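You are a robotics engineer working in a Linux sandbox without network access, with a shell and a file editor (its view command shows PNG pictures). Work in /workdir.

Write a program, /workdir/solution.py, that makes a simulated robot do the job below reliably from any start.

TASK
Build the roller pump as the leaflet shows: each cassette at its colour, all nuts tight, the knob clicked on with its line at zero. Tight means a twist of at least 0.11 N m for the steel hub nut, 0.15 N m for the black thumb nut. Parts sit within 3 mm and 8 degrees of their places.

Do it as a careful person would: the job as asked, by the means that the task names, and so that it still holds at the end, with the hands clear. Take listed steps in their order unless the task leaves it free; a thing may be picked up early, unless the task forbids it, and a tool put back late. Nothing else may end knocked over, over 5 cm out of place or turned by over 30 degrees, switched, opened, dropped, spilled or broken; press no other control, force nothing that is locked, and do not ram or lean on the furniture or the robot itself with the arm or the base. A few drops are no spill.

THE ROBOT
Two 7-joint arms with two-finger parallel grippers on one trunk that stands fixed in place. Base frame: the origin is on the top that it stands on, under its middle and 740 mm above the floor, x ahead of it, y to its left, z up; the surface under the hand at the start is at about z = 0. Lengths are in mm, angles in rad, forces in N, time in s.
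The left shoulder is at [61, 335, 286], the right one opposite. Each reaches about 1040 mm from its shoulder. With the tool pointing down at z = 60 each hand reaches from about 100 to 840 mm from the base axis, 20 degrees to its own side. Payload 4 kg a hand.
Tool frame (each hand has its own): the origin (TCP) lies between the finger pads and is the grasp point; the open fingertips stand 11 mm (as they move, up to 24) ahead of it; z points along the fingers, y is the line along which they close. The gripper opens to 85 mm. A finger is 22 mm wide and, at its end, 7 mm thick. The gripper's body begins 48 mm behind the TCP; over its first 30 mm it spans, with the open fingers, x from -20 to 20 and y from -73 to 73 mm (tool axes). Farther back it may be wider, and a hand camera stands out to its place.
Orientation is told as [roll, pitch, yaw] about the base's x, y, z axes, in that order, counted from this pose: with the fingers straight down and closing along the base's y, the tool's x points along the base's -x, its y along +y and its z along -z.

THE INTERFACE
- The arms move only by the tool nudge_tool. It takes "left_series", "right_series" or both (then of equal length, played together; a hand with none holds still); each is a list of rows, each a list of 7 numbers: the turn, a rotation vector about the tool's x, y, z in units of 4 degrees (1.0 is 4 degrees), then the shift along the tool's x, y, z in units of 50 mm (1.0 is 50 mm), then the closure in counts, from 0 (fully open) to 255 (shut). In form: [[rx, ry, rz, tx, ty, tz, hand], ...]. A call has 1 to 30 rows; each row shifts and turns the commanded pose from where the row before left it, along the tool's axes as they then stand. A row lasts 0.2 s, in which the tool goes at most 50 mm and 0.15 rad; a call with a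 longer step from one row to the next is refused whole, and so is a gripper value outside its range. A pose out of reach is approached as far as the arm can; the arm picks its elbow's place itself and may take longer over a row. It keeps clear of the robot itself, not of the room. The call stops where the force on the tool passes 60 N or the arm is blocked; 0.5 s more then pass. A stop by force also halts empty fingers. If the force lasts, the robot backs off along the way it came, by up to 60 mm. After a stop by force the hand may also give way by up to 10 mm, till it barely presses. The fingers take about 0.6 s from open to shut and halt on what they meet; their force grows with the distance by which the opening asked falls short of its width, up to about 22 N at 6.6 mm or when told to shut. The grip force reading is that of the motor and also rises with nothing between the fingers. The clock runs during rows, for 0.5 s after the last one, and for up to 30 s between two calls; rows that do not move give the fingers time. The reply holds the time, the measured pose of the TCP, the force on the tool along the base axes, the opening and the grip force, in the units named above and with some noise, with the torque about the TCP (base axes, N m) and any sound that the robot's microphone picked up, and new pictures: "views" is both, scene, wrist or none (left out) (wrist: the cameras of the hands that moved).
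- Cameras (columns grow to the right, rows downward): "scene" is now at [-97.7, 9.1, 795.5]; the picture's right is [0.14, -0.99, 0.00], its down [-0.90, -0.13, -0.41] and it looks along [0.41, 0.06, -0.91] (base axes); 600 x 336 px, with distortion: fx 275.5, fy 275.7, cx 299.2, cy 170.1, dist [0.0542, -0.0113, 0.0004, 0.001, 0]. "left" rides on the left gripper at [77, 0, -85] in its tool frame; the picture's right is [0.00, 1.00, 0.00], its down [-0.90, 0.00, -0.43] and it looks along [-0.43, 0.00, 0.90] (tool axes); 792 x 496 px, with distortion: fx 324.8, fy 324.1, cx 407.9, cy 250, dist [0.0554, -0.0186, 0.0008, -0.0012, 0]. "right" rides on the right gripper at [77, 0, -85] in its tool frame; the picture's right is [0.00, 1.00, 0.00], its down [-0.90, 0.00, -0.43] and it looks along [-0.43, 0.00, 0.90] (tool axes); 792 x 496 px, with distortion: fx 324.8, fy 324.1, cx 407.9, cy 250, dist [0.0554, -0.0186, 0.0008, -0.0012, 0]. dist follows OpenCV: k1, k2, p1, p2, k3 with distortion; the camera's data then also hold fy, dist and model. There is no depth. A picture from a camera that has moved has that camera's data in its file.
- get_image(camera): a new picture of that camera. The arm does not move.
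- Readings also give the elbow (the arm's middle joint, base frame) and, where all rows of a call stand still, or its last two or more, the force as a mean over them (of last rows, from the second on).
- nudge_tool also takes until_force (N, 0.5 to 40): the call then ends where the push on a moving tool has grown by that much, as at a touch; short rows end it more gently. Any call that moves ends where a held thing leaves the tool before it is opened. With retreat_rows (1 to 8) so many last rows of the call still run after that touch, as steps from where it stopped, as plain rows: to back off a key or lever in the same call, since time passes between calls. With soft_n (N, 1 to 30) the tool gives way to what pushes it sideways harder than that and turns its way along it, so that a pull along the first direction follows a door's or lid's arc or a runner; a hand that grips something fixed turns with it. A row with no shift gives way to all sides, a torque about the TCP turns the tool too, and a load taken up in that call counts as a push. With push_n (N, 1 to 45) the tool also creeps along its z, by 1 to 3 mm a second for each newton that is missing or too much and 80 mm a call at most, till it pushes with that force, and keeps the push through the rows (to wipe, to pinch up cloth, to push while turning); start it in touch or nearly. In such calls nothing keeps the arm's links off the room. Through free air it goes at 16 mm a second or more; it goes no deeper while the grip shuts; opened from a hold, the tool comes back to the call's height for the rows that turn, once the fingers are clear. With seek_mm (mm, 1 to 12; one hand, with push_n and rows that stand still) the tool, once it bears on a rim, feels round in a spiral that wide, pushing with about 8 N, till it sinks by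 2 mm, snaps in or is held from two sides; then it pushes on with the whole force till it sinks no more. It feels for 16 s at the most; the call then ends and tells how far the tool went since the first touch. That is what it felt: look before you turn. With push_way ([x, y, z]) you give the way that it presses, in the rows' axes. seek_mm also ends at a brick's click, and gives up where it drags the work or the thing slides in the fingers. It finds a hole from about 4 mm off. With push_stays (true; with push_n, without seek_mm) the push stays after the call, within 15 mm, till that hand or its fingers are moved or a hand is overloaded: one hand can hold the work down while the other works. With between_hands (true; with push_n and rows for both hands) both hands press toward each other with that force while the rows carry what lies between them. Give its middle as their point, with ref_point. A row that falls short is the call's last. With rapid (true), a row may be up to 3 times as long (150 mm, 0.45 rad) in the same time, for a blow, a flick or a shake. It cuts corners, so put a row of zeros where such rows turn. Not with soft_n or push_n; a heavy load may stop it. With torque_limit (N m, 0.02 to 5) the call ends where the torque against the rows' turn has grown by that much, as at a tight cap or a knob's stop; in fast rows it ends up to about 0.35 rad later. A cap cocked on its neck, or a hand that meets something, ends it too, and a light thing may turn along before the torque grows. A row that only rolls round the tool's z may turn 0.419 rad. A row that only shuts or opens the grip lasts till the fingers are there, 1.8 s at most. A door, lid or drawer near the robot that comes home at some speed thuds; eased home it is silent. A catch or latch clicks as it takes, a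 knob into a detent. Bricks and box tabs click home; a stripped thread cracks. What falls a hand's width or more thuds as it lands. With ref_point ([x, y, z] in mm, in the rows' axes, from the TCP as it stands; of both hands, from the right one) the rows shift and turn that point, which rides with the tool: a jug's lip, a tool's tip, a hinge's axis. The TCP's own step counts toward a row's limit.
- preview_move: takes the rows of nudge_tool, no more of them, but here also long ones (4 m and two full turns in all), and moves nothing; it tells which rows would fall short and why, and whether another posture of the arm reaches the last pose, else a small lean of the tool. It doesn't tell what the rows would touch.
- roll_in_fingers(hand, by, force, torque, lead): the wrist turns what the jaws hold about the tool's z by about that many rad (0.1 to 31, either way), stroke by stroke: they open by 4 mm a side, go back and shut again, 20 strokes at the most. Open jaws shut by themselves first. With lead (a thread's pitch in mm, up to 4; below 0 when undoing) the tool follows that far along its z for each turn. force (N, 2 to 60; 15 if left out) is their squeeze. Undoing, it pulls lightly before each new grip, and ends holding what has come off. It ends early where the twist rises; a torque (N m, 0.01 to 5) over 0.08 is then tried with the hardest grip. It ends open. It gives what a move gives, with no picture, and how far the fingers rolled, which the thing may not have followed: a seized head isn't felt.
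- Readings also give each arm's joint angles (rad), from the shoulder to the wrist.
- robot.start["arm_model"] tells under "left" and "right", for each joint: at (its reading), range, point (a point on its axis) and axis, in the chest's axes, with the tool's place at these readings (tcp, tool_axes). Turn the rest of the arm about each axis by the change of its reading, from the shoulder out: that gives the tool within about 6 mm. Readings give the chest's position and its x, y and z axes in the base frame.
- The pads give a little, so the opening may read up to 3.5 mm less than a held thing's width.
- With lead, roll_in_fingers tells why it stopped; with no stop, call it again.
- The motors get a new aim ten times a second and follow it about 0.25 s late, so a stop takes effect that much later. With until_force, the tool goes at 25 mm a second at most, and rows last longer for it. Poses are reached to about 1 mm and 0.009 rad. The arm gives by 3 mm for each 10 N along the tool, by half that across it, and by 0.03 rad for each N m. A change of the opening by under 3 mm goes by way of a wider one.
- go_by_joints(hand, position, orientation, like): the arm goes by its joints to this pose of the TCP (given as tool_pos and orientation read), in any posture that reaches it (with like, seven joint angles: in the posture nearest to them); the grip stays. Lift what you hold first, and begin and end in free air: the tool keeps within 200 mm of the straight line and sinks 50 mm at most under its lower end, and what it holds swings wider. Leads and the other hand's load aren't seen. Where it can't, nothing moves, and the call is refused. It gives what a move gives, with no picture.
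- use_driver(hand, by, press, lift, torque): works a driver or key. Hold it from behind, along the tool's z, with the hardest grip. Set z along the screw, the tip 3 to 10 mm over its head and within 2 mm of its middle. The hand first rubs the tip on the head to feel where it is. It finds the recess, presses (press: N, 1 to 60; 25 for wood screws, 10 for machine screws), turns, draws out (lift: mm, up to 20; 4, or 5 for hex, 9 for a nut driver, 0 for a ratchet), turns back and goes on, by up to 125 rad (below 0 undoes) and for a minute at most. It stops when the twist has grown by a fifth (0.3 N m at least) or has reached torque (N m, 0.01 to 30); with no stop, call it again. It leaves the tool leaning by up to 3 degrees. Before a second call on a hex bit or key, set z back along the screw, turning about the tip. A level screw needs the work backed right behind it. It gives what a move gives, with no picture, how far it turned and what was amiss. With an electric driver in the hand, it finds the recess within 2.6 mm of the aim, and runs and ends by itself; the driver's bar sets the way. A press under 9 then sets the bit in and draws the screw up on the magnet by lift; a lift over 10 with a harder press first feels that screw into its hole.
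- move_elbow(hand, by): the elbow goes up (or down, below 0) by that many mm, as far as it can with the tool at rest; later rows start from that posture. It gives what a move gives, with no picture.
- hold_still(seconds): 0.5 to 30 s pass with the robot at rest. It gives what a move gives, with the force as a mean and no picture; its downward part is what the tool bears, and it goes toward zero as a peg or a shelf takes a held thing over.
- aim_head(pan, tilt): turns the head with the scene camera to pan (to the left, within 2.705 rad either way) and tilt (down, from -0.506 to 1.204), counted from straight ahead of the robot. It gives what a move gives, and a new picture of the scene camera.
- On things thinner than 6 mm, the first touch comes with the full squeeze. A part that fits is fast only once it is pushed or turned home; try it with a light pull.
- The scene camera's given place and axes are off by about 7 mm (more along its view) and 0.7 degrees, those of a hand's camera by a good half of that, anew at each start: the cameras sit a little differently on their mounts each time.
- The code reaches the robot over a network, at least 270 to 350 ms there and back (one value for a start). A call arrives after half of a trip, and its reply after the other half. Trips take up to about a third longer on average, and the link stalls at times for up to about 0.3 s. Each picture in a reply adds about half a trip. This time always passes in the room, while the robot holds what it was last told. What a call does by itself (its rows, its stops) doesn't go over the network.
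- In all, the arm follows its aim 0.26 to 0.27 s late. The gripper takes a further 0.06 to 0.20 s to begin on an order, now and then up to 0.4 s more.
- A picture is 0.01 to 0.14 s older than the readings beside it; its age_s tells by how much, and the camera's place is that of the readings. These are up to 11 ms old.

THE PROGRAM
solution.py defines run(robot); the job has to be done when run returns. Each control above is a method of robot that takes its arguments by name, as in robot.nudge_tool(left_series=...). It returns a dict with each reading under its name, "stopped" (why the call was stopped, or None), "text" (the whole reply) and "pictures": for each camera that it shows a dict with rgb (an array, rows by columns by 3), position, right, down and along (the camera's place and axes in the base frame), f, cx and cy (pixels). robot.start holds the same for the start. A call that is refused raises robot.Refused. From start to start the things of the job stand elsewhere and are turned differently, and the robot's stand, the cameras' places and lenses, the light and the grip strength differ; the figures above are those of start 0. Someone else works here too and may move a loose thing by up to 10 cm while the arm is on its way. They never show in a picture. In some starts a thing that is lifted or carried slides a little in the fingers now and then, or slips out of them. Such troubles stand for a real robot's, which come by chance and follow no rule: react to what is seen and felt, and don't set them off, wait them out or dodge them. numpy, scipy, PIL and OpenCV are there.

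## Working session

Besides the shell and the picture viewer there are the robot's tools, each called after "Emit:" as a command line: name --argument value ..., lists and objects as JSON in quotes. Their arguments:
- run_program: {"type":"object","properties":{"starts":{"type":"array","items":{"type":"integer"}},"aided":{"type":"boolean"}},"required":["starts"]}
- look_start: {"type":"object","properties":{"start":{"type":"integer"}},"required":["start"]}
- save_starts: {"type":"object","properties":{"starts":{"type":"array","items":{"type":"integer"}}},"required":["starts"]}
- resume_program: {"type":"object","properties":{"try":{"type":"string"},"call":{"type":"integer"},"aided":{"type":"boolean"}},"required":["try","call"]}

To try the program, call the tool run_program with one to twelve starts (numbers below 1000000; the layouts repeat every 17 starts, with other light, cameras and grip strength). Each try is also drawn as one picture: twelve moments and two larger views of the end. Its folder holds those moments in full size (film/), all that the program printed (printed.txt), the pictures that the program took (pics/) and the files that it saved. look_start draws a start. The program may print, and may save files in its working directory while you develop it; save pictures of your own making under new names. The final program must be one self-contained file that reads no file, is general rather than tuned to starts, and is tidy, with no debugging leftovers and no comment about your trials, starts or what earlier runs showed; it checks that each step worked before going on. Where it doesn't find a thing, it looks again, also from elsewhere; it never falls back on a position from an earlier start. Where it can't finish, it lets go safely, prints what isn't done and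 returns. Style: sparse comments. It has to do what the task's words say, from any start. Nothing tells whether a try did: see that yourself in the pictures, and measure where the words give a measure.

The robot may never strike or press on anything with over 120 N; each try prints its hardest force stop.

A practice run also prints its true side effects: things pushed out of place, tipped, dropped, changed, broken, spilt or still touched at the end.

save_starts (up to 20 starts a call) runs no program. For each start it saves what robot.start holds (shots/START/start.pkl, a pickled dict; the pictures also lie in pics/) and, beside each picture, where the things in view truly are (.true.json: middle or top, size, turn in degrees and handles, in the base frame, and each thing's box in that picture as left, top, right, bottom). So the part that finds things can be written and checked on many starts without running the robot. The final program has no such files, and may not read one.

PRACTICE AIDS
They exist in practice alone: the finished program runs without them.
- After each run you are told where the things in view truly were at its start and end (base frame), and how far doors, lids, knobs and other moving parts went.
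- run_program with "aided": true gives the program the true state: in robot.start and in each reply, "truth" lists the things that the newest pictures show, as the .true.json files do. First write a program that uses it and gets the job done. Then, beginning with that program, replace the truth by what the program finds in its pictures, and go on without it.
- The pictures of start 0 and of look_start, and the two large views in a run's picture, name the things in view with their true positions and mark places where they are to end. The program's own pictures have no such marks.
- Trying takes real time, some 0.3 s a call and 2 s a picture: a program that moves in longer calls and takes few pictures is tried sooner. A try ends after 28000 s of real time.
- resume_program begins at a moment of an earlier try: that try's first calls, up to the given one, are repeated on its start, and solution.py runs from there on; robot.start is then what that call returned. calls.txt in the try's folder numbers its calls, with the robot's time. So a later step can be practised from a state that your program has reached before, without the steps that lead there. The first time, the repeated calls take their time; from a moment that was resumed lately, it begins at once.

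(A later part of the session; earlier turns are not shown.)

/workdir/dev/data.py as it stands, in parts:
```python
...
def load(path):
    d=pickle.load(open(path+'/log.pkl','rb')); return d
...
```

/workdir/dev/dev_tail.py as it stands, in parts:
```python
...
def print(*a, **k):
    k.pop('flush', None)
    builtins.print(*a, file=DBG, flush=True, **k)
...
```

```bash
cd /workdir/dev; cat p6*.py
```

```text
# ---------------------------------------------------------------- the job

# Places to look from, for the left and the right hand: azimuth, radius and twist.
LOOKOUTS = ([(-10, 420, 30), (-55, 320, 180), (0, 320, 180)],
            [(-10, 400, 30), (-45, 320, 180), (10, 320, 180), (55, 320, 180)])
MORE_LOOKOUTS = ([(-40, 330, 100), (-40, 330, 260), (-72, 320, 130), (20, 320, 200)],
                 [(40, 330, 260), (40, 330, 100), (72, 320, 230), (-30, 330, 260), (-80, 320, 180)])
TRIES = 8


class Job:
    def __init__(self, robot):
        self.robot = robot
        self.arms = [Arm(robot, 'left'), Arm(robot, 'right')]
        self.bench = Bench(self.arms)
        self.last_arm = self.arms[0]
        self.begun, self.inspected = None, []
        self.search_due = self.drive_lost = False

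    def build(self):
        self.persist(self.survey)
        checkpoint(self, 'surveyed')  #D
        for step in self.bench.steps:
            while not all(seat.filled for seat in step):
                self.persist(self.mount, step)
                checkpoint(self, 'seat %d' % (sum(s.filled for s in self.bench.seats) - 1))  #D

    def persist(self, action, *arguments):
        for _ in range(TRIES):
            try:
                return action(*arguments)
            except (Trouble, self.robot.Refused) as trouble:
                print(f'Trying again: {trouble}')
                report(self)  #D
                self.search_due = True
                self.get_clear(self.last_arm)
        raise Stuck('too many tries')

    def get_clear(self, arm):
        """Lifts a hand clear of the work, with its load if it still has it."""
        arm.play(arm.still(2))
        if arm.width < 5:
            arm.load = None
        if not arm.load:
            arm.jaws(arm.width + RELEASE)
        if arm.pose.pos[2] < 190:
            points = self.bench.obstacles(arm)
            ways = [arm.pose.raised] if arm.load else [arm.pose.raised, arm.pose.backed]
            out = max(ways, key=lambda way: min(clearance(way(by), arm.width, points) for by in (20, 40, 60)))(60)
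            arm.play(arm.rows(arm.track([out, out.lifted(150)], 20)))

    def withdraw(self):
        """Sets down what a hand still holds, and takes both hands out of the way."""
        for arm in self.last_arm, self.bench.other(self.last_arm):
            for action in (self.set_down, self.lower_and_open, self.park):
                try:
                    if arm.load or action == self.park:
                        action(arm)
                except (Trouble, self.robot.Refused) as trouble:
                    print(f'While letting go: {trouble}')
                    self.get_clear(arm)

    def lower_and_open(self, arm):
        arm.feel(arm.pose.raised(-arm.pose.pos[2]), 4, step=10)
        self.release(arm)
        self.get_clear(arm)

    # Moving and looking

    def travel(self, arm, goal):
        self.last_arm = arm
        way, risk = self.bench.route(arm, goal)
        if risk > 0.5: dbg('risk', risk, arm.joints)  #D
        if risk >= 2:
            raise Trouble(f'no free way for the {arm.name} hand')
        arm.move(*way, step=35 if arm.load else 45)

    def park(self, arm):
        if norm(arm.pose.pos - arm.parking.pos) > 15:
            if not arm.load:
                arm.aim_jaws(85)
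            self.travel(arm, arm.parking)

    def go(self, arm, goal):
        self.park(self.bench.other(arm))
        self.travel(arm, goal)

    def lookouts(self, table):
        return [(arm, arm.at(azimuth, radius, 315, twist))
                for arm, rows in zip(self.arms, table) for azimuth, radius, twist in rows]

    def look_from(self, places):
        for arm, pose in places:
            try:
                arm.aim_jaws(85)
                self.go(arm, pose)
            except Trouble as trouble:
                print(f'No look from there: {trouble}')
                self.get_clear(self.last_arm)
                continue
            yield arm.look()

    def look_at(self, part, count):
        return list(islice(self.look_from(islice(self.bench.viewpoints(part, self.last_arm), count + 2)), count))

    def survey(self):
        bench = self.bench
        for arm in self.arms:
            if arm.pose.pos[2] < 315:
                arm.move(arm.pose.lifted(325))
        views = list(self.look_from(self.lookouts(LOOKOUTS)))
        more = self.look_from(self.lookouts(MORE_LOOKOUTS))
        while True:
            bench.leaflet, bench.drive = None, find_drive(views)
            bench.table = find_table(views, bench.screens())
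            bench.leaflet = bench.drive and find_leaflet(bench.chart(views))
            if bench.leaflet:
                break
            views.append(next(more, None))
            if not views[-1]:
                raise Trouble('the drive or the leaflet is not in sight')
        bench.walls = walls(bench.table)
        for arm in self.arms[::-1]:
            views += self.calibrate(arm, [view for view in views if view.camera is arm.camera])
        rough, bench.leaflet = bench.leaflet, None
        bench.leaflet = find_leaflet(bench.chart(views)) or rough
        bench.take_stock(views)
        while bench.missing() and (view := next(more, None)):
            dbg('still missing', [kind.name for kind in bench.missing()])  #D
            views.append(view)
            bench.take_stock(views)

    def calibrate(self, arm, far_views):
        """Finds the camera's error on its mount from the drive's marks, seen from three sides."""
        bench, views = self.bench, []
        middle = Pose(bench.drive.out([-2, 0, 0]), attitude(0))
        for twist in np.radians([250, 160, 70]):
            axes = attitude(arm.azimuth(middle) - twist)
            self.go(arm, Pose(middle.pos - axes @ [-40, 0, 92], axes))
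            views.append(arm.look())

        def pose_in(x, view):
            return (view.tool * camera_mount(x[:6])).inverse() * bench.drive * Pose.level(x[6], x[7], 0, x[8])

        x, spread = np.zeros(9), [6] * 3 + [0.02] * 3 + [5, 5, 0.03]
        for some, reaches in ((views, [24, 16, 14, 8, 4, 2, 2]), (views + far_views, [5, 3, 2, 2])):
            x, share = fit_outline(some, lambda eye: MARK_OUTLINE, pose_in, x, spread, reaches)
            dbg('calibrated', arm.name, x, share)  #D
            if share < 0.5:
                raise Trouble(f'the {arm.name} camera does not show the drive where it was')
        arm.camera.mount = camera_mount(x[:6])
        bench.drive = bench.drive * Pose.level(x[6], x[7], 0, x[8])
        return views

    def find_drive_again(self):
        for view in self.look_from(self.lookouts(LOOKOUTS) + self.lookouts(MORE_LOOKOUTS)):
            rough = find_drive([view])
            if rough:
                pose, share = fit_level([view], lambda eye: MARK_OUTLINE, rough)
                if share > 0.45:
                    self.bench.drive, self.drive_lost = pose, False
                    return
        raise Trouble('the drive is not in sight')

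    def inspect(self, guess):
        """Looks from two sides at a place where a part may lie, and takes note of how it does."""
        bench, kind = self.bench, guess.kind.upright
        views, screens = self.look_at(guess, 2), bench.screens()
        if not views:
            return
        floor = guess.points[:, 2].min()
        spot = np.array([*guess.pose.pos[:2], floor * (floor > DECK / 2)])
        self.inspected.append(spot)
        rivals = [k for k in LOOK_ALIKES if bench.open_seats(k)] if kind in LOOK_ALIKES else [kind]
        fits = [identify(views, rival, spot, screens, 5 + kind.face_radius / 2) for rival in rivals]
        part, edges, colour = max(fits, key=lambda fit: fit[1] * fit[2] ** 0.25 * (1.2 if fit[0].kind.upright is kind else 1))
        there = edges > 0.3 and colour > 0.03
        if part.kind in KINDS:
            part.pose, sharp, colour = locate(views, part.kind, part.pose, screens, 2)
            there = sharp > 0.85 * part.kind.sure and colour > 0.1
            dbg('  upright', sharp, colour)  #D
        dbg('inspected', kind.name, part.kind.name, part.kind.upright.lies.index(part.kind), part.pose.pos, np.degrees(part.pose.yaw), edges, colour, there)  #D
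        if there and bench.vacant(part.pose.pos):
            bench.add(part)

    def suspects(self):
        """Where missing parts seem to lie, seen from round the hand, from over the drive and from all round."""
        bench, arm, views = self.bench, self.last_arm, []
        below = Pose([*arm.pose.pos[:2], 250], attitude(0))
        near = [Pose(below.pos, attitude(arm.azimuth(below) - twist)) * Pose([20, 0, 0]) for twist in np.radians([180, 270, 90])]
        near = [(arm, pose) for pose in near if arm.spare_reach(pose) > 0 and clearance(pose, 85, bench.obstacles(arm)) > 20]
        wide = sorted(self.lookouts(LOOKOUTS), key=lambda place: place[0] is not arm)
        rounds = [near, wide, self.lookouts(MORE_LOOKOUTS)]
        rounds.insert(1 if norm((below.pos - bench.drive.pos)[:2]) < 160 else 2, None)
        for places in rounds:
            if places is None:
                over = self.look_at(Part(ROTOR, bench.drive.raised(POST_TOP)), 2)
                yield from (part for match, part in bench.suspects(over, on_drive=True)[:3] if match > 0.25)
                continue
            for view in self.look_from(places):
                views.append(view)
                yield from (part for match, part in bench.suspects(views)[:2] if match > 0.3)
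        yield from (part for _, part in bench.suspects(views)[:4])

    def find_missing(self, patience):
        """Inspects the likely places, but none that has had that many looks already."""
        self.search_due, earlier = False, len(self.inspected)
        for part in self.suspects():
            looks = [norm((part.pose.pos - spot)[:2]) < 8 for spot in self.inspected]
            if part.kind.upright in self.bench.missing() and sum(looks) < patience and not any(looks[earlier:]):
                dbg('suspect', part.kind.name, part.pose.pos)  #D
                self.inspect(part)
                if not self.bench.missing():
                    break

    # Taking and setting down

    def sight(self, arm, part, close):
        """Corrects the pose of a loose part by a new picture."""
        view, screens, kind = arm.look(), self.bench.screens(), part.kind
        if self.bench.blind(arm, part, view.tool) > 0.5:
            return
        if close:
            pose, share = fit_level([view], kind.outline, part.pose, screens)
            there = share > (0.5 if kind in KINDS else 0.3)
            dbg('close', pose.pos - part.pose.pos, np.degrees(pose.yaw - part.pose.yaw), share)  #D
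        else:
            pose, edges, colour = locate([view], kind, part.pose, screens, 6)
            there = edges > 0.85 * kind.sure and (colour > 0.05 or kind not in KINDS)
            dbg('sight', pose.pos - part.pose.pos, np.degrees(pose.yaw - part.pose.yaw), edges, colour)  #D
        if not there:
            self.bench.loose.remove(part)
            raise Trouble(f'the {kind.name} is not where it was')
        change, part.pose = part.pose.inverse() * pose, pose
        if norm(change.pos) > 5 or abs(change.yaw) > 0.2:
            raise Trouble(f'the {kind.name} does not lie as it seemed to')

    def pick(self, grasp):
        arm, part, name = grasp.arm, grasp.part, grasp.part.kind.name
        dbg('pick', name, part.kind.upright.lies.index(part.kind), part.pose.pos, arm.name, grasp.worth, grasp.width, np.degrees(yaw_and_lean(grasp.goal.axes)[1]), np.degrees(arm.twist(grasp.goal)))  #D
        arm.aim_jaws(grasp.width + SPREAD)
        self.go(arm, grasp.goal.backed(HOVER))
        self.sight(arm, part, close=False)
        nearest = grasp.tool.into(part.kind.body)[:, 2].min()
        arm.move(grasp.goal.backed(tip_reach(grasp.width) - nearest + 9))
        self.sight(arm, part, close=True)
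        if arm.feel(grasp.goal, 6, step=5):
            self.bench.failed.append(grasp.goal)
            raise Trouble(f'the fingers met something at the {name}')
        arm.settle(grasp.goal, 0.8, 2)
        arm.jaws(0)
        self.bench.loose.remove(part)
        view = arm.look()
        dbg('shut', arm.width, arm.pose.into(grasp.goal.pos), arm.force)  #D
        if abs(arm.width - grasp.width) > 3.5:
            arm.jaws(grasp.width + SPREAD)
            self.bench.failed.append(grasp.goal)
            raise Trouble(f'the {name} was not gripped')
        arm.load = Load(part, view)
        lifted = arm.pose.raised(12 if arm.pose.axes[2, 2] < -0.6 else 50)
        arm.move(lifted, lifted.backed(HOVER - 12), step=25)

    def set_down(self, arm, place=None):
        """Puts the load at a place, or at the nearest free one, and takes note of how it lies then."""
        load = arm.load
        if not place:
            held = Grasp(0, arm, Part(load.kind, arm.pose * load.pose), load.width, load.pose.inverse())
            places = chain(self.bench.handy_places(held), islice(self.bench.free_places(held), 0, 60, 3))
            place = next((place for place in places if self.bench.can_carry(held, place)), None)
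            if not place:
                raise Trouble(f'no free place for the {load.kind.name}')
        self.go(arm, (place * load.pose.inverse()).raised(90))
        arm.move((place * load.pose.inverse()).raised(25))
        sure = load.kind in KINDS and load.follow(arm.look()) != 'unclear'
        goal = place * load.pose.inverse()
        arm.move(goal.raised(10))
        arm.feel(goal.raised(-6), 3, step=2)
        dbg('set down', place.pos, arm.pose.pos - goal.pos, arm.force)  #D
        part = Part(load.kind, Pose.level(*(arm.pose * load.pose).out(load.kind.middle)[:2], 0, place.yaw))
        part.pose = part.pose * Pose(-load.kind.middle * [1, 1, 0])
        sure = sure and abs(arm.pose.pos[2] - goal.pos[2]) < 3
        self.bench.used.append((load.kind, place.pos[:2]))
        arm.jaws(load.width + SPREAD)
        arm.load = None
        arm.move(arm.pose.backed(45), arm.pose.backed(45).raised(60), step=25)
        if sure:
            self.bench.add(part)
        else:
            self.search_due = True
            self.inspect(part)

    def bring_out(self, part):
        """Turns a tipped part over, or takes an awkward one to where it is handier; tells whether it could."""
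        bench = self.bench
        for grasp in chain(bench.rightings(part)[:16], islice(bench.movings(part), 20)):
            places = islice(bench.free_places(grasp), 0, 45, 3) if grasp.landing else islice(bench.handy_places(grasp), 3)
            for place in places:
                if bench.can_carry(grasp, place):
                    self.pick(grasp)
                    self.set_down(grasp.arm, place)
                    return True
        return False

    def slide_out(self, part):
        """Draws a part that no hand can grip along the table; tells whether it could."""
        for arm, tool, shift in islice(self.bench.slidings(part), 20):
            if self.bench.route(arm, tool.backed(HOVER))[1] < 1:
                dbg('slide', part.kind.name, arm.name, tool.pos, shift)  #D
                arm.aim_jaws(0)
                self.go(arm, tool.backed(HOVER))
                arm.move(tool.raised(10), step=25)
                self.bench.loose.remove(part)
                if arm.feel(tool.raised(-12), 3, step=2):
                    arm.play(arm.rows(arm.track([Pose(arm.pose.pos + shift, arm.pose.axes)], 5)), push_n=5)
                dbg('slid', arm.pose.pos - tool.pos, arm.force)  #D
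                arm.move(arm.pose.backed(HOVER), step=25)
                self.search_due = True
                self.inspect(Part(part.kind, Pose(part.pose.pos + shift, part.pose.axes)))
                return True
        return False

    def parts_for(self, kinds):
        bench = self.bench
        for patience in (2, 4, 0):
            parts = [part for part in bench.loose if part.kind.upright in kinds]
            if parts and not (self.search_due and bench.missing()):
                return parts
            if patience:
                self.find_missing(patience)
        raise Stuck(f'no {kinds[0].name} is to be found')

    def fetch(self, step):
        """Takes a part for one of a step's open seats; gives the hand and the seat."""
        bench, kinds = self.bench, [seat.kind for seat in step if not seat.filled]
        for _ in range(TRIES):
            parts = self.parts_for(kinds)
            for grasp in best_first(grasp for part in parts if part.kind in kinds for grasp in bench.mountings(part)[:3]):
                seat = bench.open_seats(grasp.part.kind)[0]
                if bench.can_carry(grasp, bench.seating(grasp.arm, seat, grasp.width, grasp.tool)[1]):
                    self.pick(grasp)
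                    return grasp.arm, seat
            if not any(chain(map(self.bring_out, parts + bench.beside(parts[0])), map(self.slide_out, parts))):
                break
        raise Trouble(f'no hand can take the {kinds[0].name}')

    # Fitting

    def find_seats(self, view):
        """Corrects the poses of the drive and its rotor by a picture."""
        bench = self.bench
        pose, share = fit_level([view], lambda eye: MARK_OUTLINE, bench.drive, bench.mounted_screens(), 1.5)
        dbg('drive', (bench.drive.inverse() * pose).pos, np.degrees(pose.yaw), share)  #D
        if share < 0.3:
            self.drive_lost = True
            raise Trouble('the drive is not where it was')
        bench.drive = pose
        rotor, rollers, plate = bench.steps[:3]
        if rotor[0].filled and not plate[0].filled:
            place = bench.place_of(rotor[0])
            turned, share = fit_outline([view], lambda eye: filled_rotor_outline(eye, [s.filled for s in rollers]),
                                        lambda x, v: v.eye.inverse() * place * Pose.level(x[0], x[1], 0, x[2]),
                                        np.zeros(3), [0.7, 0.7, 0.05], (4, 3, 2, 1.5))
            dbg('rotor', turned[:2], np.degrees(bench.rotor_turn + turned[2]), share)  #D
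            if share > 0.4:
                bench.rotor_turn += turned[2]

    def seat_pose(self, arm, seat, width, tool):
        """The pose that a part held so is to have on its seat."""
        room, place = self.bench.seating(arm, seat, width, tool)
        if room < -1.5:
            raise Trouble(f'the {seat.kind.name} cannot be fitted as it is held')
        return place

    def line_up(self, arm, seat, place):
        """Brings the load to rest just over its post; gives the tool's pose with the load seated."""
        for _ in range(4):
            goal = place * arm.load.pose.inverse()
            arm.move(goal.raised(seat.entry + 12))
            arm.move(goal.raised(seat.entry + 3))
            arm.settle(goal.raised(seat.entry + 3))
            if arm.load.follow(arm.look()) == 'steady':
                return goal
            arm.move(arm.pose.raised(10))
        raise Trouble(f'the {seat.kind.name} does not sit steadily in the fingers')

    def push_home(self, arm, goal):
        """Lowers the load over its post; tells whether it came down on its seat."""
        if not arm.feel(goal.raised(3), 6, step=3):
            arm.feel(goal.raised(-4), 4, step=1)
        dbg('felt', arm.pose.pos - goal.pos, arm.force)  #D
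        for options in ({}, {'seek_mm': 3}):
            if arm.pose.pos[2] - goal.pos[2] < 1.5:
                break
            arm.play(arm.still(2 if options else 8), push_n=9, **options)
            dbg('pushed', options, arm.pose.pos - goal.pos, arm.force)  #D
        miss = arm.pose.pos - goal.pos
        return -3.5 < miss[2] < 1.5 and norm(miss[:2]) < 3

    def start_thread(self, arm, seat, goal):
        """Sets a nut on its post and gives it a quarter turn under a light push."""
        if not arm.feel(goal.raised(seat.entry - 5), 4, step=1.5):
            return False
        dbg('felt', arm.pose.pos - goal.pos, arm.force)  #D
        post, start, arm.load = self.bench.place_of(seat), arm.pose, None
        arm.play(arm.rows([post * Pose.level(0, 0, 0, -0.14 * k) * post.inverse() * start for k in range(1, 13)]), push_n=4)
        dbg('started', arm.pose.pos - goal.pos, arm.force)  #D
        return True

    def release(self, arm):
        arm.jaws(arm.width + RELEASE + 2 * (arm.width > 18))
        arm.load = None

    def put_on(self, arm, seat):
        load, arm.heard = arm.load, ''
        above = max(seat.entry, POST_TOP - seat.pose.pos[2]) + 28
        self.go(arm, (self.seat_pose(arm, seat, load.width, load.pose.inverse()) * load.pose.inverse()).raised(above))
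        self.begun = arm, seat
        for _ in range(3):
            view = arm.look()
            if load.follow(view) == 'unclear':
                raise Trouble(f'the {seat.kind.name} does not show well in the fingers')
            self.find_seats(view)
            goal = self.line_up(arm, seat, self.seat_pose(arm, seat, load.width, load.pose.inverse()))
            if self.start_thread(arm, seat, goal) if seat.torque else self.push_home(arm, goal):
                self.release(arm)
                return
            arm.move(arm.pose.lifted(goal.pos[2] + above), step=15)
        raise Trouble(f'the {seat.kind.name} does not go on')

    def tighten(self, arm, seat, rise):
        """Turns a nut that stands this high over its seat until the twist rises."""
        post = self.bench.place_of(seat).raised(rise)
        arm.settle(Pose(post.pos, about_z(yaw_and_lean(arm.pose.axes)[0])) * seat.kind.grips[0].tool(0), 0.6, 3)
        for _ in range(ROLLS):
            arm.note(self.robot.roll_in_fingers(hand=arm.name, by=TURNS, force=15, torque=seat.torque, lead=1.0))
            arm.aim_jaws(arm.width)
            dbg('rolled', arm.pose.pos - post.pos, arm.force, arm.width)  #D
            if QUICK: return  #D
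            if 'torque asked for' in (arm.reply['stopped'] or ''):
                return
            if arm.reply['stopped']:
                break
        raise Trouble(f'the {seat.kind.name} does not get tight')

    def click_on(self, arm, seat):
        """Presses on the knob with shut fingers unless it has been heard to catch."""
        top = self.bench.place_of(seat).pos + (KNOB.height + tip_reach(0)) * UP
        for force in (8, 14, 20, None):
            if arm.heard.rfind('snap') > arm.heard.rfind('pop'):
                return
            if not force:
                raise Trouble('the knob does not click')
            arm.jaws(0)
            arm.move(Pose(top + 10 * UP, attitude(yaw_and_lean(arm.pose.axes)[0])))
            arm.feel(arm.pose.raised(-20), force, step=1)
            dbg('pressed', arm.pose.pos - top, arm.force, arm.heard)  #D
            arm.move(arm.pose.raised(80))

    def on_post(self, views, seat, strictness):
        """The pose in which the views show a part on a seat's post, or None; its height shows only in several."""
        place = self.bench.place_of(seat)
        rises, within = ((0, 3.5, 7), 2.5) if len(views) > 1 else ((0,), 1.5)
        found = [locate(views, seat.kind, place.raised(rise), [], 1.5) for rise in rises]
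        dbg('on post', *[((place.inverse() * p).pos, round(np.degrees((place.inverse() * p).yaw), 1), round(e, 2)) for p, e, _ in found])  #D
        pose, edges, _ = max(found, key=lambda fit: fit[1] - 0.04 * norm((fit[0].pos - place.pos) * [1, 1, 0.1]))
        return pose if edges > strictness * seat.kind.sure and norm((pose.pos - place.pos)[:2]) < within else None

    def sits_well(self, seat, pose):
        miss = pose and self.bench.place_of(seat).inverse() * pose
        return pose and miss.pos[2] < 3 and abs(wrap(miss.yaw, seat.kind.period or TAU)) < 0.12

    def take_up_again(self):
        """After a mishap at a seat: the hand and the seat if the missing part is on a post, and how high."""
        bench, (arm, begun) = self.bench, self.begun
        if begun.kind in bench.missing():
            views = self.look_at(Part(begun.kind, bench.place_of(begun)), 2)
            for seat in bench.open_seats(begun.kind):
                pose = views and self.on_post(views, seat, 0.85)
                if pose and (seat.torque or self.sits_well(seat, pose)):
                    return arm, seat, pose.pos[2] - bench.place_of(seat).pos[2]
                if pose:
                    bench.add(Part(seat.kind, pose))
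                    break
        self.begun = None
        return None

    def mount(self, step):
        """Fills one of a step's open seats."""
        bench = self.bench
        for arm in self.arms:
            if arm.load:
                self.set_down(arm)
        if self.drive_lost:
            self.find_drive_again()
        again = self.begun and self.take_up_again()
        if again:
            arm, seat, rise = again
            grip = seat.kind.grips[0]
            goal = self.seat_pose(arm, seat, grip.width, grip.tool(grip.turns[0])).raised(rise) * grip.tool(grip.turns[0])
            arm.aim_jaws(grip.width + SPREAD)
            self.go(arm, goal.raised(90))
            if seat.torque and arm.feel(goal, 6, step=10):
                raise Trouble(f'the fingers met something at the {seat.kind.name}')
        else:
            arm, seat = self.fetch(step)
            self.put_on(arm, seat)
            rise = seat.entry - 0.5
        if seat.torque:
            self.tighten(arm, seat, rise)
        if seat.torque or not again:
            arm.move(arm.pose.raised(90))
        if seat.kind is KNOB:
            self.click_on(arm, seat)
        views = [arm.look()]
        if QUICK and seat.torque: self.on_post(views, seat, 0.6); seat.filled, self.begun = True, None; return  #D
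        if not self.sits_well(seat, self.on_post(views, seat, 0.6)):
            views += self.look_at(Part(seat.kind, bench.place_of(seat)), 2)
            if not self.sits_well(seat, self.on_post(views, seat, 0.6)):
                raise Trouble(f'the {seat.kind.name} does not sit well')
        seat.filled, self.begun = True, None
```

```bash
cd /workdir/dev; cat b6.py; cat x7.py; cat dev_tail.py; cat dev_truth.py; cat mock.py; cat ed.py
```

```text
from b1 import *
import re,multiprocessing as mp
np.set_printoptions(precision=3,suppress=True,linewidth=200)
cv2.setNumThreads(1)
exec(src('dev_truth.py'))
def survey(run):
    L,S=log(run); end=[int(m) for m in re.findall(r'\[(\d+) \d+\] calibrated left',open(glob.glob('/workdir/runs/%s/dbg.txt'%run)[0]).read())][-1]
    cams={h:Camera() for h in ('left','right')}
    vs=[(h,View(r,h,cams[h]),r) for n,(h,r) in pics(L).items() if n<=end]
    vs=vs[-13:]
    return cams,[v for h,v,r in vs[:-6]],[v for h,v,r in vs[-6:]],{t['name']:t for h,v,r in vs for t in r.get('truth',[])}
def one(run):
    cams,far,near,T=survey(run); drive=find_drive(far); true=truth_pose(T['pump drive'])
    def pose_in(x,view):
        e=x[3:9] if view.camera is cams['left'] else x[9:]
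        return (view.tool*camera_mount(e)).inverse()*drive*Pose.level(x[0],x[1],0,x[2])
    x=np.zeros(15); out=[]
    for some,twist,reaches in ((near,0.002,[24,16,14,8,4,2,2]),(near+far,0.01,[9,6,4,3,2,2])):
        x,share=fit_outline(some,lambda eye:MARK_OUTLINE,pose_in,np.zeros(15),[5,5,0.03,*[6,6,6,0.01,0.01,twist]*2],reaches,x)
        p=true.inverse()*drive*Pose.level(x[0],x[1],0,x[2]); out.append('%s yaw %.2f sh %.2f'%(p.pos[:2].round(1),np.degrees(p.yaw),share))
    shares=[fit_outline([v],lambda eye:MARK_OUTLINE,pose_in,x,[1e-4]*15,[2])[1] for v in near+far]
    return run,'rough %.2f'%np.degrees(drive.yaw),out,np.round(shares,1).tolist(),np.degrees(x[[6,7,8,12,13,14]]).round(1).tolist()
if __name__=='__main__':
    runs=sorted(p.split('/')[-2] for p in glob.glob('/workdir/runs/01[48]*/log.pkl'))
    with mp.Pool(2) as P:
        for r in P.imap(one,runs): print(*r,flush=True)


def experiment(robot):
    job = Job(robot)
    try:
        job.build()
    except (Stuck, robot.Refused) as stuck:
        say('Stuck:', stuck)
    job.withdraw()
    say('open:', [s.kind.name for s in job.bench.seats if not s.filled])

import pickle, time, traceback
np.set_printoptions(precision=2, suppress=True, linewidth=200)
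LOG, STATE = [], dict(calls=0, t=0.0, tag='')
BY_NAME = {k.name: k for k in KINDS}
QUICK, ROLLS, TURNS = False, 4, 12.5


import builtins
DBG = open('dbg.txt', 'w')
def print(*a, **k):
    k.pop('flush', None)
    builtins.print(*a, file=DBG, flush=True, **k)
def say(*a):
    builtins.print(*a); print(*a)


def dbg(*a):
    STATE['tag'] = str(a[0])
    print('[%d %.0f]' % (STATE['calls'], STATE['t']), *(('%.2f' % x) if isinstance(x, (float, np.floating)) else x for x in a), flush=True)


class Recorder:
    def __init__(self, robot):
        self._r, self.start, self.Refused = robot, robot.start, robot.Refused

    def __getattr__(self, name):
        def call(**kw):
            STATE['calls'] += 1
            r = getattr(self._r, name)(**kw)
            STATE['t'] = r.get('t', STATE['t'])
            odd = [l for l in r['text'].split('\n') if l and not l.startswith(('t:', 'left_', 'right_', 'chest', 'head', 'left joints', 'right joints', 'every row')) and 'picture' not in l[:30]]
            if odd: print('   <%d %s>' % (STATE['calls'], name), ' | '.join(odd)[:600], flush=True)
            keep = {k: v for k, v in r.items() if k != 'text'}
            if r.get('pictures'):
                keep['pictures'] = {h: {**p, 'rgb': cv2.imencode('.jpg', p['rgb'], [1, 97, cv2.IMWRITE_JPEG_SAMPLING_FACTOR, cv2.IMWRITE_JPEG_SAMPLING_FACTOR_444])[1]} for h, p in r['pictures'].items()}
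            LOG.append((STATE['calls'], name, kw, keep))
            return r
        return call


def pk(p): return None if p is None else (p.pos, p.axes)
def up(p): return None if p is None else Pose(*p)


def snapshot(job):
    b = job.bench
    return dict(calls=STATE['calls'], cams=[(pk(a.camera.mount), a.camera.biases, a.closure) for a in job.arms], drive=pk(b.drive),
                leaflet=pk(b.leaflet), rest=pk(b.rest), turn=b.rotor_turn, table=b.table, filled=[s.filled for s in b.seats],
                loose=[(p.kind.name, pk(p.pose)) for p in b.loose], lies=[p.kind.upright.lies.index(p.kind) for p in b.loose])


def restore(job, s):
    b = job.bench
    STATE['calls'] = s['calls']
    for a, (e, bi, c) in zip(job.arms, s['cams']):
        a.camera.mount, a.camera.biases, a.closure = up(e) if len(e) == 2 else camera_mount(e), bi, c
        a.camera.bias = turn(np.mean(bi, 0))
    b.drive, b.leaflet, b.rest, b.rotor_turn = up(s['drive']), up(s['leaflet']), up(s['rest']), s['turn']
    d = b.drive.pos
    b.table = s.get('table', np.array([[-70, d[1] - 700], [d[0] + 430, d[1] + 700]]))
    b.walls = walls(b.table)
    for seat, f in zip(b.seats, s['filled']): seat.filled = f
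    b.loose = [Part(BY_NAME[n].lies[i], up(p)) for (n, p), i in zip(s['loose'], s.get('lies', [0] * 20))]


SNAPS = []


def checkpoint(job, name):
    SNAPS.append((name, snapshot(job)))
    dbg('CHECKPOINT', name)


def report(job):
    arm = job.last_arm
    dbg('  at', arm.name, arm.pose.pos, np.degrees(yaw_and_lean(arm.pose.axes)[1]), arm.width, arm.force)


def run(robot):
    robot = Recorder(robot)
    try:
        experiment(robot)
    except Exception:
        say(traceback.format_exc()[-400:])
        print(traceback.format_exc())
    print('cpu', time.process_time())
    pickle.dump((LOG, SNAPS), open('log.pkl', 'wb'))


def resume(robot, run, name):
    import glob
    snaps = dict(pickle.load(open(glob.glob('/workdir/runs/%s*/log.pkl' % run)[0], 'rb'))[1])
    job = Job.__new__(Job)
    if 'arm_model' not in robot.start:
        robot.start = {**robot.start, 'arm_model': pickle.load(open('/workdir/shots/0/start.pkl', 'rb'))['arm_model']}
    job.__init__(robot)
    restore(job, snaps[name])
    return job


KIND_OF = {'pump rotor': ROTOR, 'pump roller': ROLLER, 'rotor plate': PLATE, 'blue hose cassette': BLUE,
           'orange hose cassette': ORANGE, 'pump guard': GUARD, 'steel hub nut': HUB_NUT,
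           'black thumb nut': THUMB_NUT, 'speed knob': KNOB}


def truth_pose(t):
    n = t['name']
    P = Pose.level(*t['centre'][:2], t['foot_top_z'][0], np.radians(t['yaw']))
    if 'cassette' in n: return P * Pose([17, 0, 0])
    if n == 'speed knob': return P * Pose.level(0, 0, 0, np.pi / 2)
    if n == 'leaflet': return P * Pose.level(0, 0, 0, np.pi / 2) * Pose([-98, 0, 0])
    if n == 'pump drive': return P * Pose.level(0, 0, 0, np.pi / 2) * Pose([17.02, 0.05, DECK])
    return P


def fill_from_truth(bench, things):
    bench.loose = []
    for t in things:
        n = t['name']
        if n in KIND_OF: bench.loose.append(Part(KIND_OF[n], truth_pose(t)))
        elif n == 'leaflet': bench.leaflet = truth_pose(t)
        elif n == 'pump drive': bench.drive = truth_pose(t)
        elif n == 'guard rest': bench.rest = truth_pose(t)

"""Kinematic dry run of solution.py with blind fits."""
import sys,pickle,numpy as np,time
from data import *
G={}; exec(open('/workdir/solution.py').read(),G); globals().update({k:v for k,v in G.items() if k in('Pose','turn','FLIP','Rotation','tool_pose','norm','CAM_AXES','wrap','yaw_and_lean')})
from t_plan import layout
i=int(sys.argv[1]); T,S=layout(i); S=dict(S); S['truth']=T
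class Robot:
    class Refused(Exception): pass
    start=S
    def __init__(s):
        s.P={h:tool_pose(S,h) for h in('left','right')}; s.w={h:85. for h in s.P}; s.t=0; s.q={h:np.array(S[h+'_joint angles']) for h in s.P}
        s.K={h:G['Linkage'](S['arm_model'][h],S['chest position']) for h in s.P}
    def reply(s,pics=()):
        r=dict(stopped=None,text='',t=s.t,truth=T,pictures={})
        for h,P in s.P.items():
            r.update({h+'_tool_pos':P.pos.tolist(),h+'_orientation':Rotation.from_matrix(P.axes@FLIP).as_euler('xyz').tolist(),h+'_width':s.w[h],h+'_force':[0,0,0],h+'_wrist_torque':[0,0,0],h+'_joint angles':s.q[h].tolist(),h+'_elbow':[60,330*(1 if h=='left' else -1),700]})
        for h in pics:
            A=s.P[h].axes@CAM_AXES; r['pictures'][h]={**S['pictures'][h],'right':A[:,0],'down':A[:,1],'along':A[:,2]}
        return r
    def nudge_tool(s,views=None,**kw):
        hs=[]
        for h in s.P:
            rows=kw.get(h+'_series')
            if not rows: continue
            hs.append(h); assert len(rows)<=30
            for r in rows:
                v=np.radians(4)*np.array(r[:3]); d=50*np.array(r[3:6]); assert norm(d)<=50 and (norm(v)<=.15 or not any(r[:2]+r[3:6])),r
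                s.P[h]=s.P[h]*Pose(d,turn(v)); s.t+=.2; s.w[h]=85-r[6]/3 if r[6]<255 else Robot.hold
                s.q[h]=s.K[h].follow(s.q[h],s.P[h])
                if (np.abs(s.q[h])>s.K[h].limits[:,1]).any(): print('LIMIT',h,s.q[h])
        s.t+=.85
        return s.reply(hs if views else ())
    def roll_in_fingers(s,hand,**kw): s.w[hand]=32; return {**s.reply(),'stopped':'torque asked for'}
    def move_elbow(s,hand,by): s.q[hand]=s.K[hand].elbow_lifted(s.q[hand]); s.t+=2.6; Robot.lifts+=1; return s.reply()
    hold=lifts=0
G['fit_outline']=lambda V,o,p,start,sp,re,first=None:(np.array(start,float),1.0)
G['locate']=lambda V,k,g,sc,r:(g,1.0,1.0)
tb=G['Bench']([G['Arm'](Robot,'left'),G['Arm'](Robot,'right')]); G['fill_from_truth'](tb,T)
G['find_drive']=lambda V:tb.drive
G['find_table']=lambda V,s:np.array([[-70,tb.drive.pos[1]-700],tb.drive.pos[:2]+[430,700]])
G['find_leaflet']=lambda c:tb.leaflet
G['search']=lambda c,k,n:[p.pose for p in tb.loose if p.kind is k]
class C:
    def __init__(s,*a): pass
G['Chart']=C
pick=G['Job'].pick
def p2(self,g): Robot.hold=g.width; return pick(self,g)
G['Job'].pick=p2
feel=G['Arm'].feel
G['Arm'].feel=lambda s,g,f,step=4:feel(s,g.raised(6*(f==3)),f,step)
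G['Job'].click_on=lambda *a:None
G['Job'].push_home=lambda s,a,g:(a.move(g),True)[1]
G['Job'].start_thread=lambda s,a,seat,g:(a.move(g.raised(6)),True)[1]
import os; os.chdir('/tmp'); t0=time.time(); G['LOG']=type('L',(list,),{'append':lambda s,x:None})(); G['pickle']=type('P',(),{'dump':staticmethod(lambda *a:None)}); G['run'](Robot()); print('cpu',time.time()-t0,'t',G['STATE']['t'],'lifts',Robot.lifts)
def sub(f,a,b,n=1):
    s=open(f).read(); assert s.count(a)>=1,(f,a); assert n!=1 or s.count(a)==1,(f,a,s.count(a)); open(f,'w').write(s.replace(a,b))
def cut(f,a,b,new):
    s=open(f).read(); assert s.count(a)==1,(f,a,s.count(a)); i=s.index(a); j=s.index(b,i+1) if b else len(s); open(f,'w').write(s[:i]+new+s[j:])
```

```bash
cd /workdir/dev; export OMP_NUM_THREADS=1 OPENBLAS_NUM_THREADS=1; mkdir -p old18; cp p[0-9]_*.py old18/; cat b5.py; cat t_stat.py | head -70; cat b1.py; python - <<'E'
import pickle,glob,numpy as np
np.set_printoptions(precision=2,suppress=True,linewidth=200)
for f in sorted(glob.glob('/workdir/shots/*/start.pkl')):
    S=pickle.load(open(f,'rb'))
    print(f.split('/')[-2],*[(np.array(S[h+'_tool_pos']).round(0),np.array(S[h+'_joint angles'])[:3]) for h in('left','right')])
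E
```

```text
from b1 import *
np.set_printoptions(precision=2,suppress=True,linewidth=200)
class R: start=pickle.load(open('/workdir/shots/0/start.pkl','rb'))
A={h:Arm(R,h) for h in ('left','right')}
def chainpts(h,j):
    p,tool,_=A[h].linkage.place(np.array(j)); return [p[1],p[3],p[5],p[6],p[7]]
def segd(a,b,c,d):
    P=np.linspace(a,b,40);Q=np.linspace(c,d,40); return np.linalg.norm(P[:,None]-Q[None],axis=2).min()
def table(r):
    l,rr=chainpts('left',r['left_joint angles']),chainpts('right',r['right_joint angles'])
    return np.array([[segd(l[i],l[i+1],rr[k],rr[k+1]) for k in range(4)] for i in range(4)])
if __name__=='__main__':
  for run,ns in (('018_start137',[332,335,336]),('018_start132',[312,318,319,320,322])):
    L,S=pickle.load(open('/workdir/runs/%s/log.pkl'%run,'rb'))
    for n,name,kw,r in L:
        if n in ns: print(run,n,r['left_tool_pos'],r['left_elbow'],r['right_elbow'],r['right_joint angles']); print(table(r).round().astype(int).tolist())
  L,S=pickle.load(open('/workdir/runs/018_start131/log.pkl','rb'))
  for n,name,kw,r in L[:12]: print(n,name,len(kw.get('left_series',[])),r['left_tool_pos'],r['left_orientation'],r['left_joint angles'])
"""Planning statistics: plain builds, and tipped parts at random places."""
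from data import *
import json,time,os,multiprocessing as mp
os.environ['OMP_NUM_THREADS']='1'
exec(src('p0_head.py','p1_vision.py','p2_parts.py','p3_arm.py','p4_search.py','p5_plan.py','p6_job.py','dev_truth.py'))
np.set_printoptions(precision=0,suppress=True,linewidth=200)
cv2.setNumThreads(1)
def dbg(*a): pass
LAY=pickle.load(open('layouts.pkl','rb'))
def job_of(i):
    class R: start=pickle.load(open(f'../shots/{i}/start.pkl','rb')); Refused=KeyError
    job=Job(R); b=job.bench; fill_from_truth(b,LAY[i]); d=b.drive.pos
    b.table=np.array([[-70,d[1]-700],[d[0]+430,d[1]+700]]); b.walls=walls(b.table)
    for a in job.arms: a.suppose([a.parking]); a.joints=a.linkage.elbow_lifted(a.joints)
    job.story=[]
    def trav(arm,goal):
        way,risk=b.route(arm,goal)
        if risk>=1: job.story.append('RISK%.1f'%risk)
        arm.suppose(way)
    def pick(g):
        a=g.arm; job.park(b.other(a)); job.last_arm=a; a.width=g.width+SPREAD; trav(a,g.goal.backed(HOVER)); a.suppose([g.goal,g.goal.raised(12).backed(93)])
        b.loose.remove(g.part); a.load=g.part; job.g=g; a.width=g.width
    def set_down(a,place):
        g=job.g; goal=place*g.tool; trav(a,goal.raised(90)); a.suppose([goal,goal.backed(45).raised(60)]); a.load=None
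        k=g.part.kind; name=k.name+str(k.upright.lies.index(k))
        if g.landing:
            lies=k.upright.lies; tilt=lambda ax:np.degrees(np.arccos(np.clip(ax[2,2],-1,1)))
            inner=INNER[k]; ax=place.axes@inner
            cand=[l for l in lies if abs(tilt(INNER[l])-tilt(ax))<abs(tilt(inner)-tilt(ax))-1] or [k.upright]
            k=min(cand,key=lambda l:abs(tilt(INNER[l])-tilt(ax))+(30 if k.upright is PLATE and l is not PLATE else 0))
            if k.upright in (PLATE,ROTOR): k=k.upright
            yaw=np.arctan2(ax[1,2],ax[0,2]) if k not in KINDS else place.yaw
            b.loose.append(Part(k,Pose.level(*place.pos[:2],0,yaw)))
        else: b.loose.append(Part(k,Pose.level(*place.pos[:2],0,place.yaw)))
        job.story.append('%s:%s%s'%(a.name[0],'turn ' if g.landing else 'move ',name))
    def slide_out(part):
        for arm,tool,shift in islice(b.slidings(part),20):
            if b.route(arm,tool.backed(HOVER))[1]<1:
                part.pose=Pose(part.pose.pos+shift,part.pose.axes); job.story.append('slide %s'%shift); return True
        return False
    job.pick,job.set_down,job.travel,job.slide_out=pick,set_down,trav,slide_out
    def mount(step):
        a,seat=job.fetch(step); g=job.g; goal=b.seating(a,seat,g.width,g.tool)[1]*g.tool
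        trav(a,goal.raised(90)); a.suppose([goal,goal.raised(90)]); a.load=None; seat.filled=True
    job.mount=mount
    return job
INNER={}
for k in KINDS:
    INNER[k]=np.eye(3)
    for l in k.lies[1:]:
        e=k.solid(np.array([0,0,1e4]))
        P,Q=k.body-k.body.mean(0),l.body-l.body.mean(0); INNER[l]=Rotation.align_vectors(Q,P)[0].as_matrix()
def plain(i):
    job=job_of(i); t0=time.time()
    try:
        for step in job.bench.steps:
            while not all(s.filled for s in step): job.mount(step)
    except (Trouble,Stuck) as e: job.story.append('FAIL %s'%e)
    return i,job.story,round(time.time()-t0)
def tipped(n):
    rng=np.random.default_rng(n); job=job_of([i for i in range(17) if i!=15][n%16]); b=job.bench; t0=time.time()
    k=int(rng.integers(13)); seat=b.seats[k]; step=[s for s in b.steps if seat in s][0]
    for s in b.seats:
        if s is seat or s not in step and b.seats.index(s)>k: continue
        s.filled=True; b.loose.remove([p for p in b.loose if p.kind is s.kind][0])
    old=[p for p in b.loose if p.kind is seat.kind][0]; b.loose.remove(old)
    lie=seat.kind.lies[int(rng.integers(len(seat.kind.lies)))]
    tree=cKDTree(b.obstacles(job.arms[0]))
    while True:
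        at=old.pose.pos+rng.uniform(0,.8)*(b.drive.pos-old.pose.pos)+rng.normal(0,45,3)
import sys,cv2,numpy as np
from data import *
G={'dbg':lambda *a:None}
exec(src('p0_head.py','p1_vision.py','p2_parts.py','p3_arm.py','p4_search.py','p5_plan.py'),G)
globals().update(G)
def runviews(run):
    L,S=log(run); P=pics(L); s=S[0][1]
    cams={}
    for h,(e,bi,c) in zip(('left','right'),s['cams']):
        cam=Camera(); cam.mount=Pose(*e); cam.biases=list(bi)*8; cam.bias=turn(np.mean(bi,0)); cams[h]=cam
    return {n:View(r,h,cams[h]) for n,(h,r) in P.items()},L,S
if __name__=='__main__':
    V,L,S=runviews(sys.argv[1]); pt=[float(a) for a in sys.argv[3].split(',')]
    ns=[int(a) for a in sys.argv[2].split(',')]
    ims=[]
    for n in ns:
        k=min(m for m in V if m>=n)
        im=crop(V[k],pt,float(sys.argv[4]) if len(sys.argv)>4 else 25,300)[0].clip(0,255).astype(np.uint8); cv2.putText(im,str(k),(5,20),0,0.7,(255,0,0),2); ims.append(im)
    print(sorted(V))
    mont(ims,4,1)
0 (array([431., 455., 359.]), array([0.28, 0.22, 0.78])) (array([375.,  31., 369.]), array([0.89, 0.4 , 0.07]))
1 (array([455., 431., 328.]), array([0.64, 0.45, 1.35])) (array([453., -81., 360.]), array([ 0.37,  0.39, -0.31]))
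10 (array([424., 179., 355.]), array([-0.  ,  0.23, -0.51])) (array([ 498., -218.,  297.]), array([-0.39,  0.56, -1.08]))
11 (array([442., 444., 294.]), array([0.45, 0.32, 1.  ])) (array([374.,  37., 265.]), array([ 0.85,  0.45, -0.01]))
12 (array([519., 273., 278.]), array([-0.44,  0.55, -0.94])) (array([ 444., -120.,  297.]), array([ 0.08,  0.39, -0.61]))
13 (array([432., 455., 338.]), array([0.17, 0.21, 0.62])) (array([376.,   0., 298.]), array([0.81, 0.37, 0.01]))
14 (array([513., 416., 302.]), array([0.38, 0.46, 0.9 ])) (array([452., -81., 295.]), array([ 0.27,  0.43, -0.45]))
15 (array([370., 506., 331.]), array([0.01, 0.12, 0.61])) (array([374.,  46., 317.]), array([0.92, 0.43, 0.07]))
16 (array([537.,  82., 308.]), array([ 0.25,  0.61, -0.46])) (array([ 459., -291.,  302.]), array([-0.76,  0.65, -1.49]))
2 (array([438., 141., 274.]), array([ 0.05,  0.36, -0.57])) (array([ 496., -224.,  306.]), array([-0.41,  0.56, -1.1 ]))
3 (array([432., 616., 294.]), array([-0.56,  0.4 ,  0.15])) (array([376.,   4., 314.]), array([0.82, 0.36, 0.01]))
4 (array([427., 169., 341.]), array([-0.01,  0.26, -0.56])) (array([ 432., -159.,  269.]), array([-0.12,  0.37, -0.76]))
5 (array([403., 490., 324.]), array([0.29, 0.21, 0.91])) (array([376.,  20., 351.]), array([0.85, 0.38, 0.02]))
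500 (array([418., 426., 301.]), array([0.17, 0.17, 0.52])) (array([376.,  23., 327.]), array([0.9 , 0.39, 0.09]))
501 (array([465., 281., 342.]), array([-0.64,  0.44, -1.16])) (array([ 431., -161.,  365.]), array([-0.05,  0.29, -0.66]))
502 (array([442., 127., 331.]), array([ 0.03,  0.37, -0.67])) (array([ 454., -299.,  305.]), array([-0.78,  0.56, -1.39]))
503 (array([357., 117., 358.]), array([ 0.27,  0.15, -0.41])) (array([ 400., -227.,  358.]), array([-0.7 ,  0.32, -1.33]))
504 (array([501., 521., 317.]), array([0.04, 0.47, 0.75])) (array([376.,  17., 297.]), array([ 0.82,  0.39, -0.01]))
505 (array([436., 324., 312.]), array([-0.92,  0.65, -1.61])) (array([ 435., -150.,  332.]), array([-0.08,  0.34, -0.74]))
506 (array([473., 477., 340.]), array([0.35, 0.42, 1.08])) (array([371.,  59., 298.]), array([0.94, 0.46, 0.08]))
507 (array([394., 237., 309.]), array([-0.77,  0.53, -1.58])) (array([ 447., -107.,  292.]), array([ 0.13,  0.41, -0.58]))
508 (array([416., 469., 317.]), array([0.38, 0.24, 0.96])) (array([372.,  52., 243.]), array([ 0.85,  0.49, -0.04]))
509 (array([455.,  67., 370.]), array([ 0.38,  0.41, -0.35])) (array([ 345., -304.,  350.]), array([ 1.89, -0.58,  1.1 ]))
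510 (array([417., 626., 291.]), array([-0.51,  0.39,  0.27])) (array([375.,  25., 282.]), array([ 0.84,  0.41, -0.  ]))
511 (array([492., 346., 289.]), array([0.36, 0.34, 0.56])) (array([376., -13., 307.]), array([ 0.71,  0.34, -0.11]))
512 (array([432., 156., 322.]), array([-0.27,  0.42, -1.06])) (array([ 471., -271.,  284.]), array([-0.64,  0.58, -1.28]))
513 (array([393., 530., 368.]), array([-0.17,  0.18,  0.46])) (array([371.,  62., 292.]), array([0.91, 0.47, 0.02]))
514 (array([420., 187., 331.]), array([-0.17,  0.26, -0.71])) (array([ 361., -105.,  359.]), array([ 0.29,  0.17, -0.42]))
515 (array([437., 450., 370.]), array([0.51, 0.29, 1.13])) (array([375.,  30., 267.]), array([ 0.84,  0.44, -0.01]))
516 (array([424., 178., 315.]), array([-0.11,  0.27, -0.65])) (array([367., -83., 325.]), array([ 0.43,  0.22, -0.31]))
517 (array([468., 574., 293.]), array([-0.16,  0.44,  0.6 ])) (array([375.,  30., 332.]), array([0.89, 0.4 , 0.07]))
518 (array([416., 196., 369.]), array([-0.47,  0.34, -1.16])) (array([ 427., -170.,  276.]), array([-0.17,  0.35, -0.78]))
519 (array([434., 152., 294.]), array([-0.02,  0.33, -0.63])) (array([ 464., -282.,  338.]), array([-0.7 ,  0.55, -1.38]))
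6 (array([460., 290., 272.]), array([-0.67,  0.48, -1.14])) (array([ 424., -179.,  285.]), array([-0.21,  0.33, -0.81]))
7 (array([423., 483., 343.]), array([0.01, 0.2 , 0.52])) (array([376.,  11., 340.]), array([0.83, 0.37, 0.02]))
8 (array([457., 294., 353.]), array([-0.58,  0.33, -0.94])) (array([ 447., -107.,  298.]), array([ 0.14,  0.4 , -0.57]))
9 (array([437., 143., 346.]), array([ 0.15,  0.29, -0.42])) (array([ 398., -230.,  368.]), array([-0.72,  0.31, -1.34]))
```

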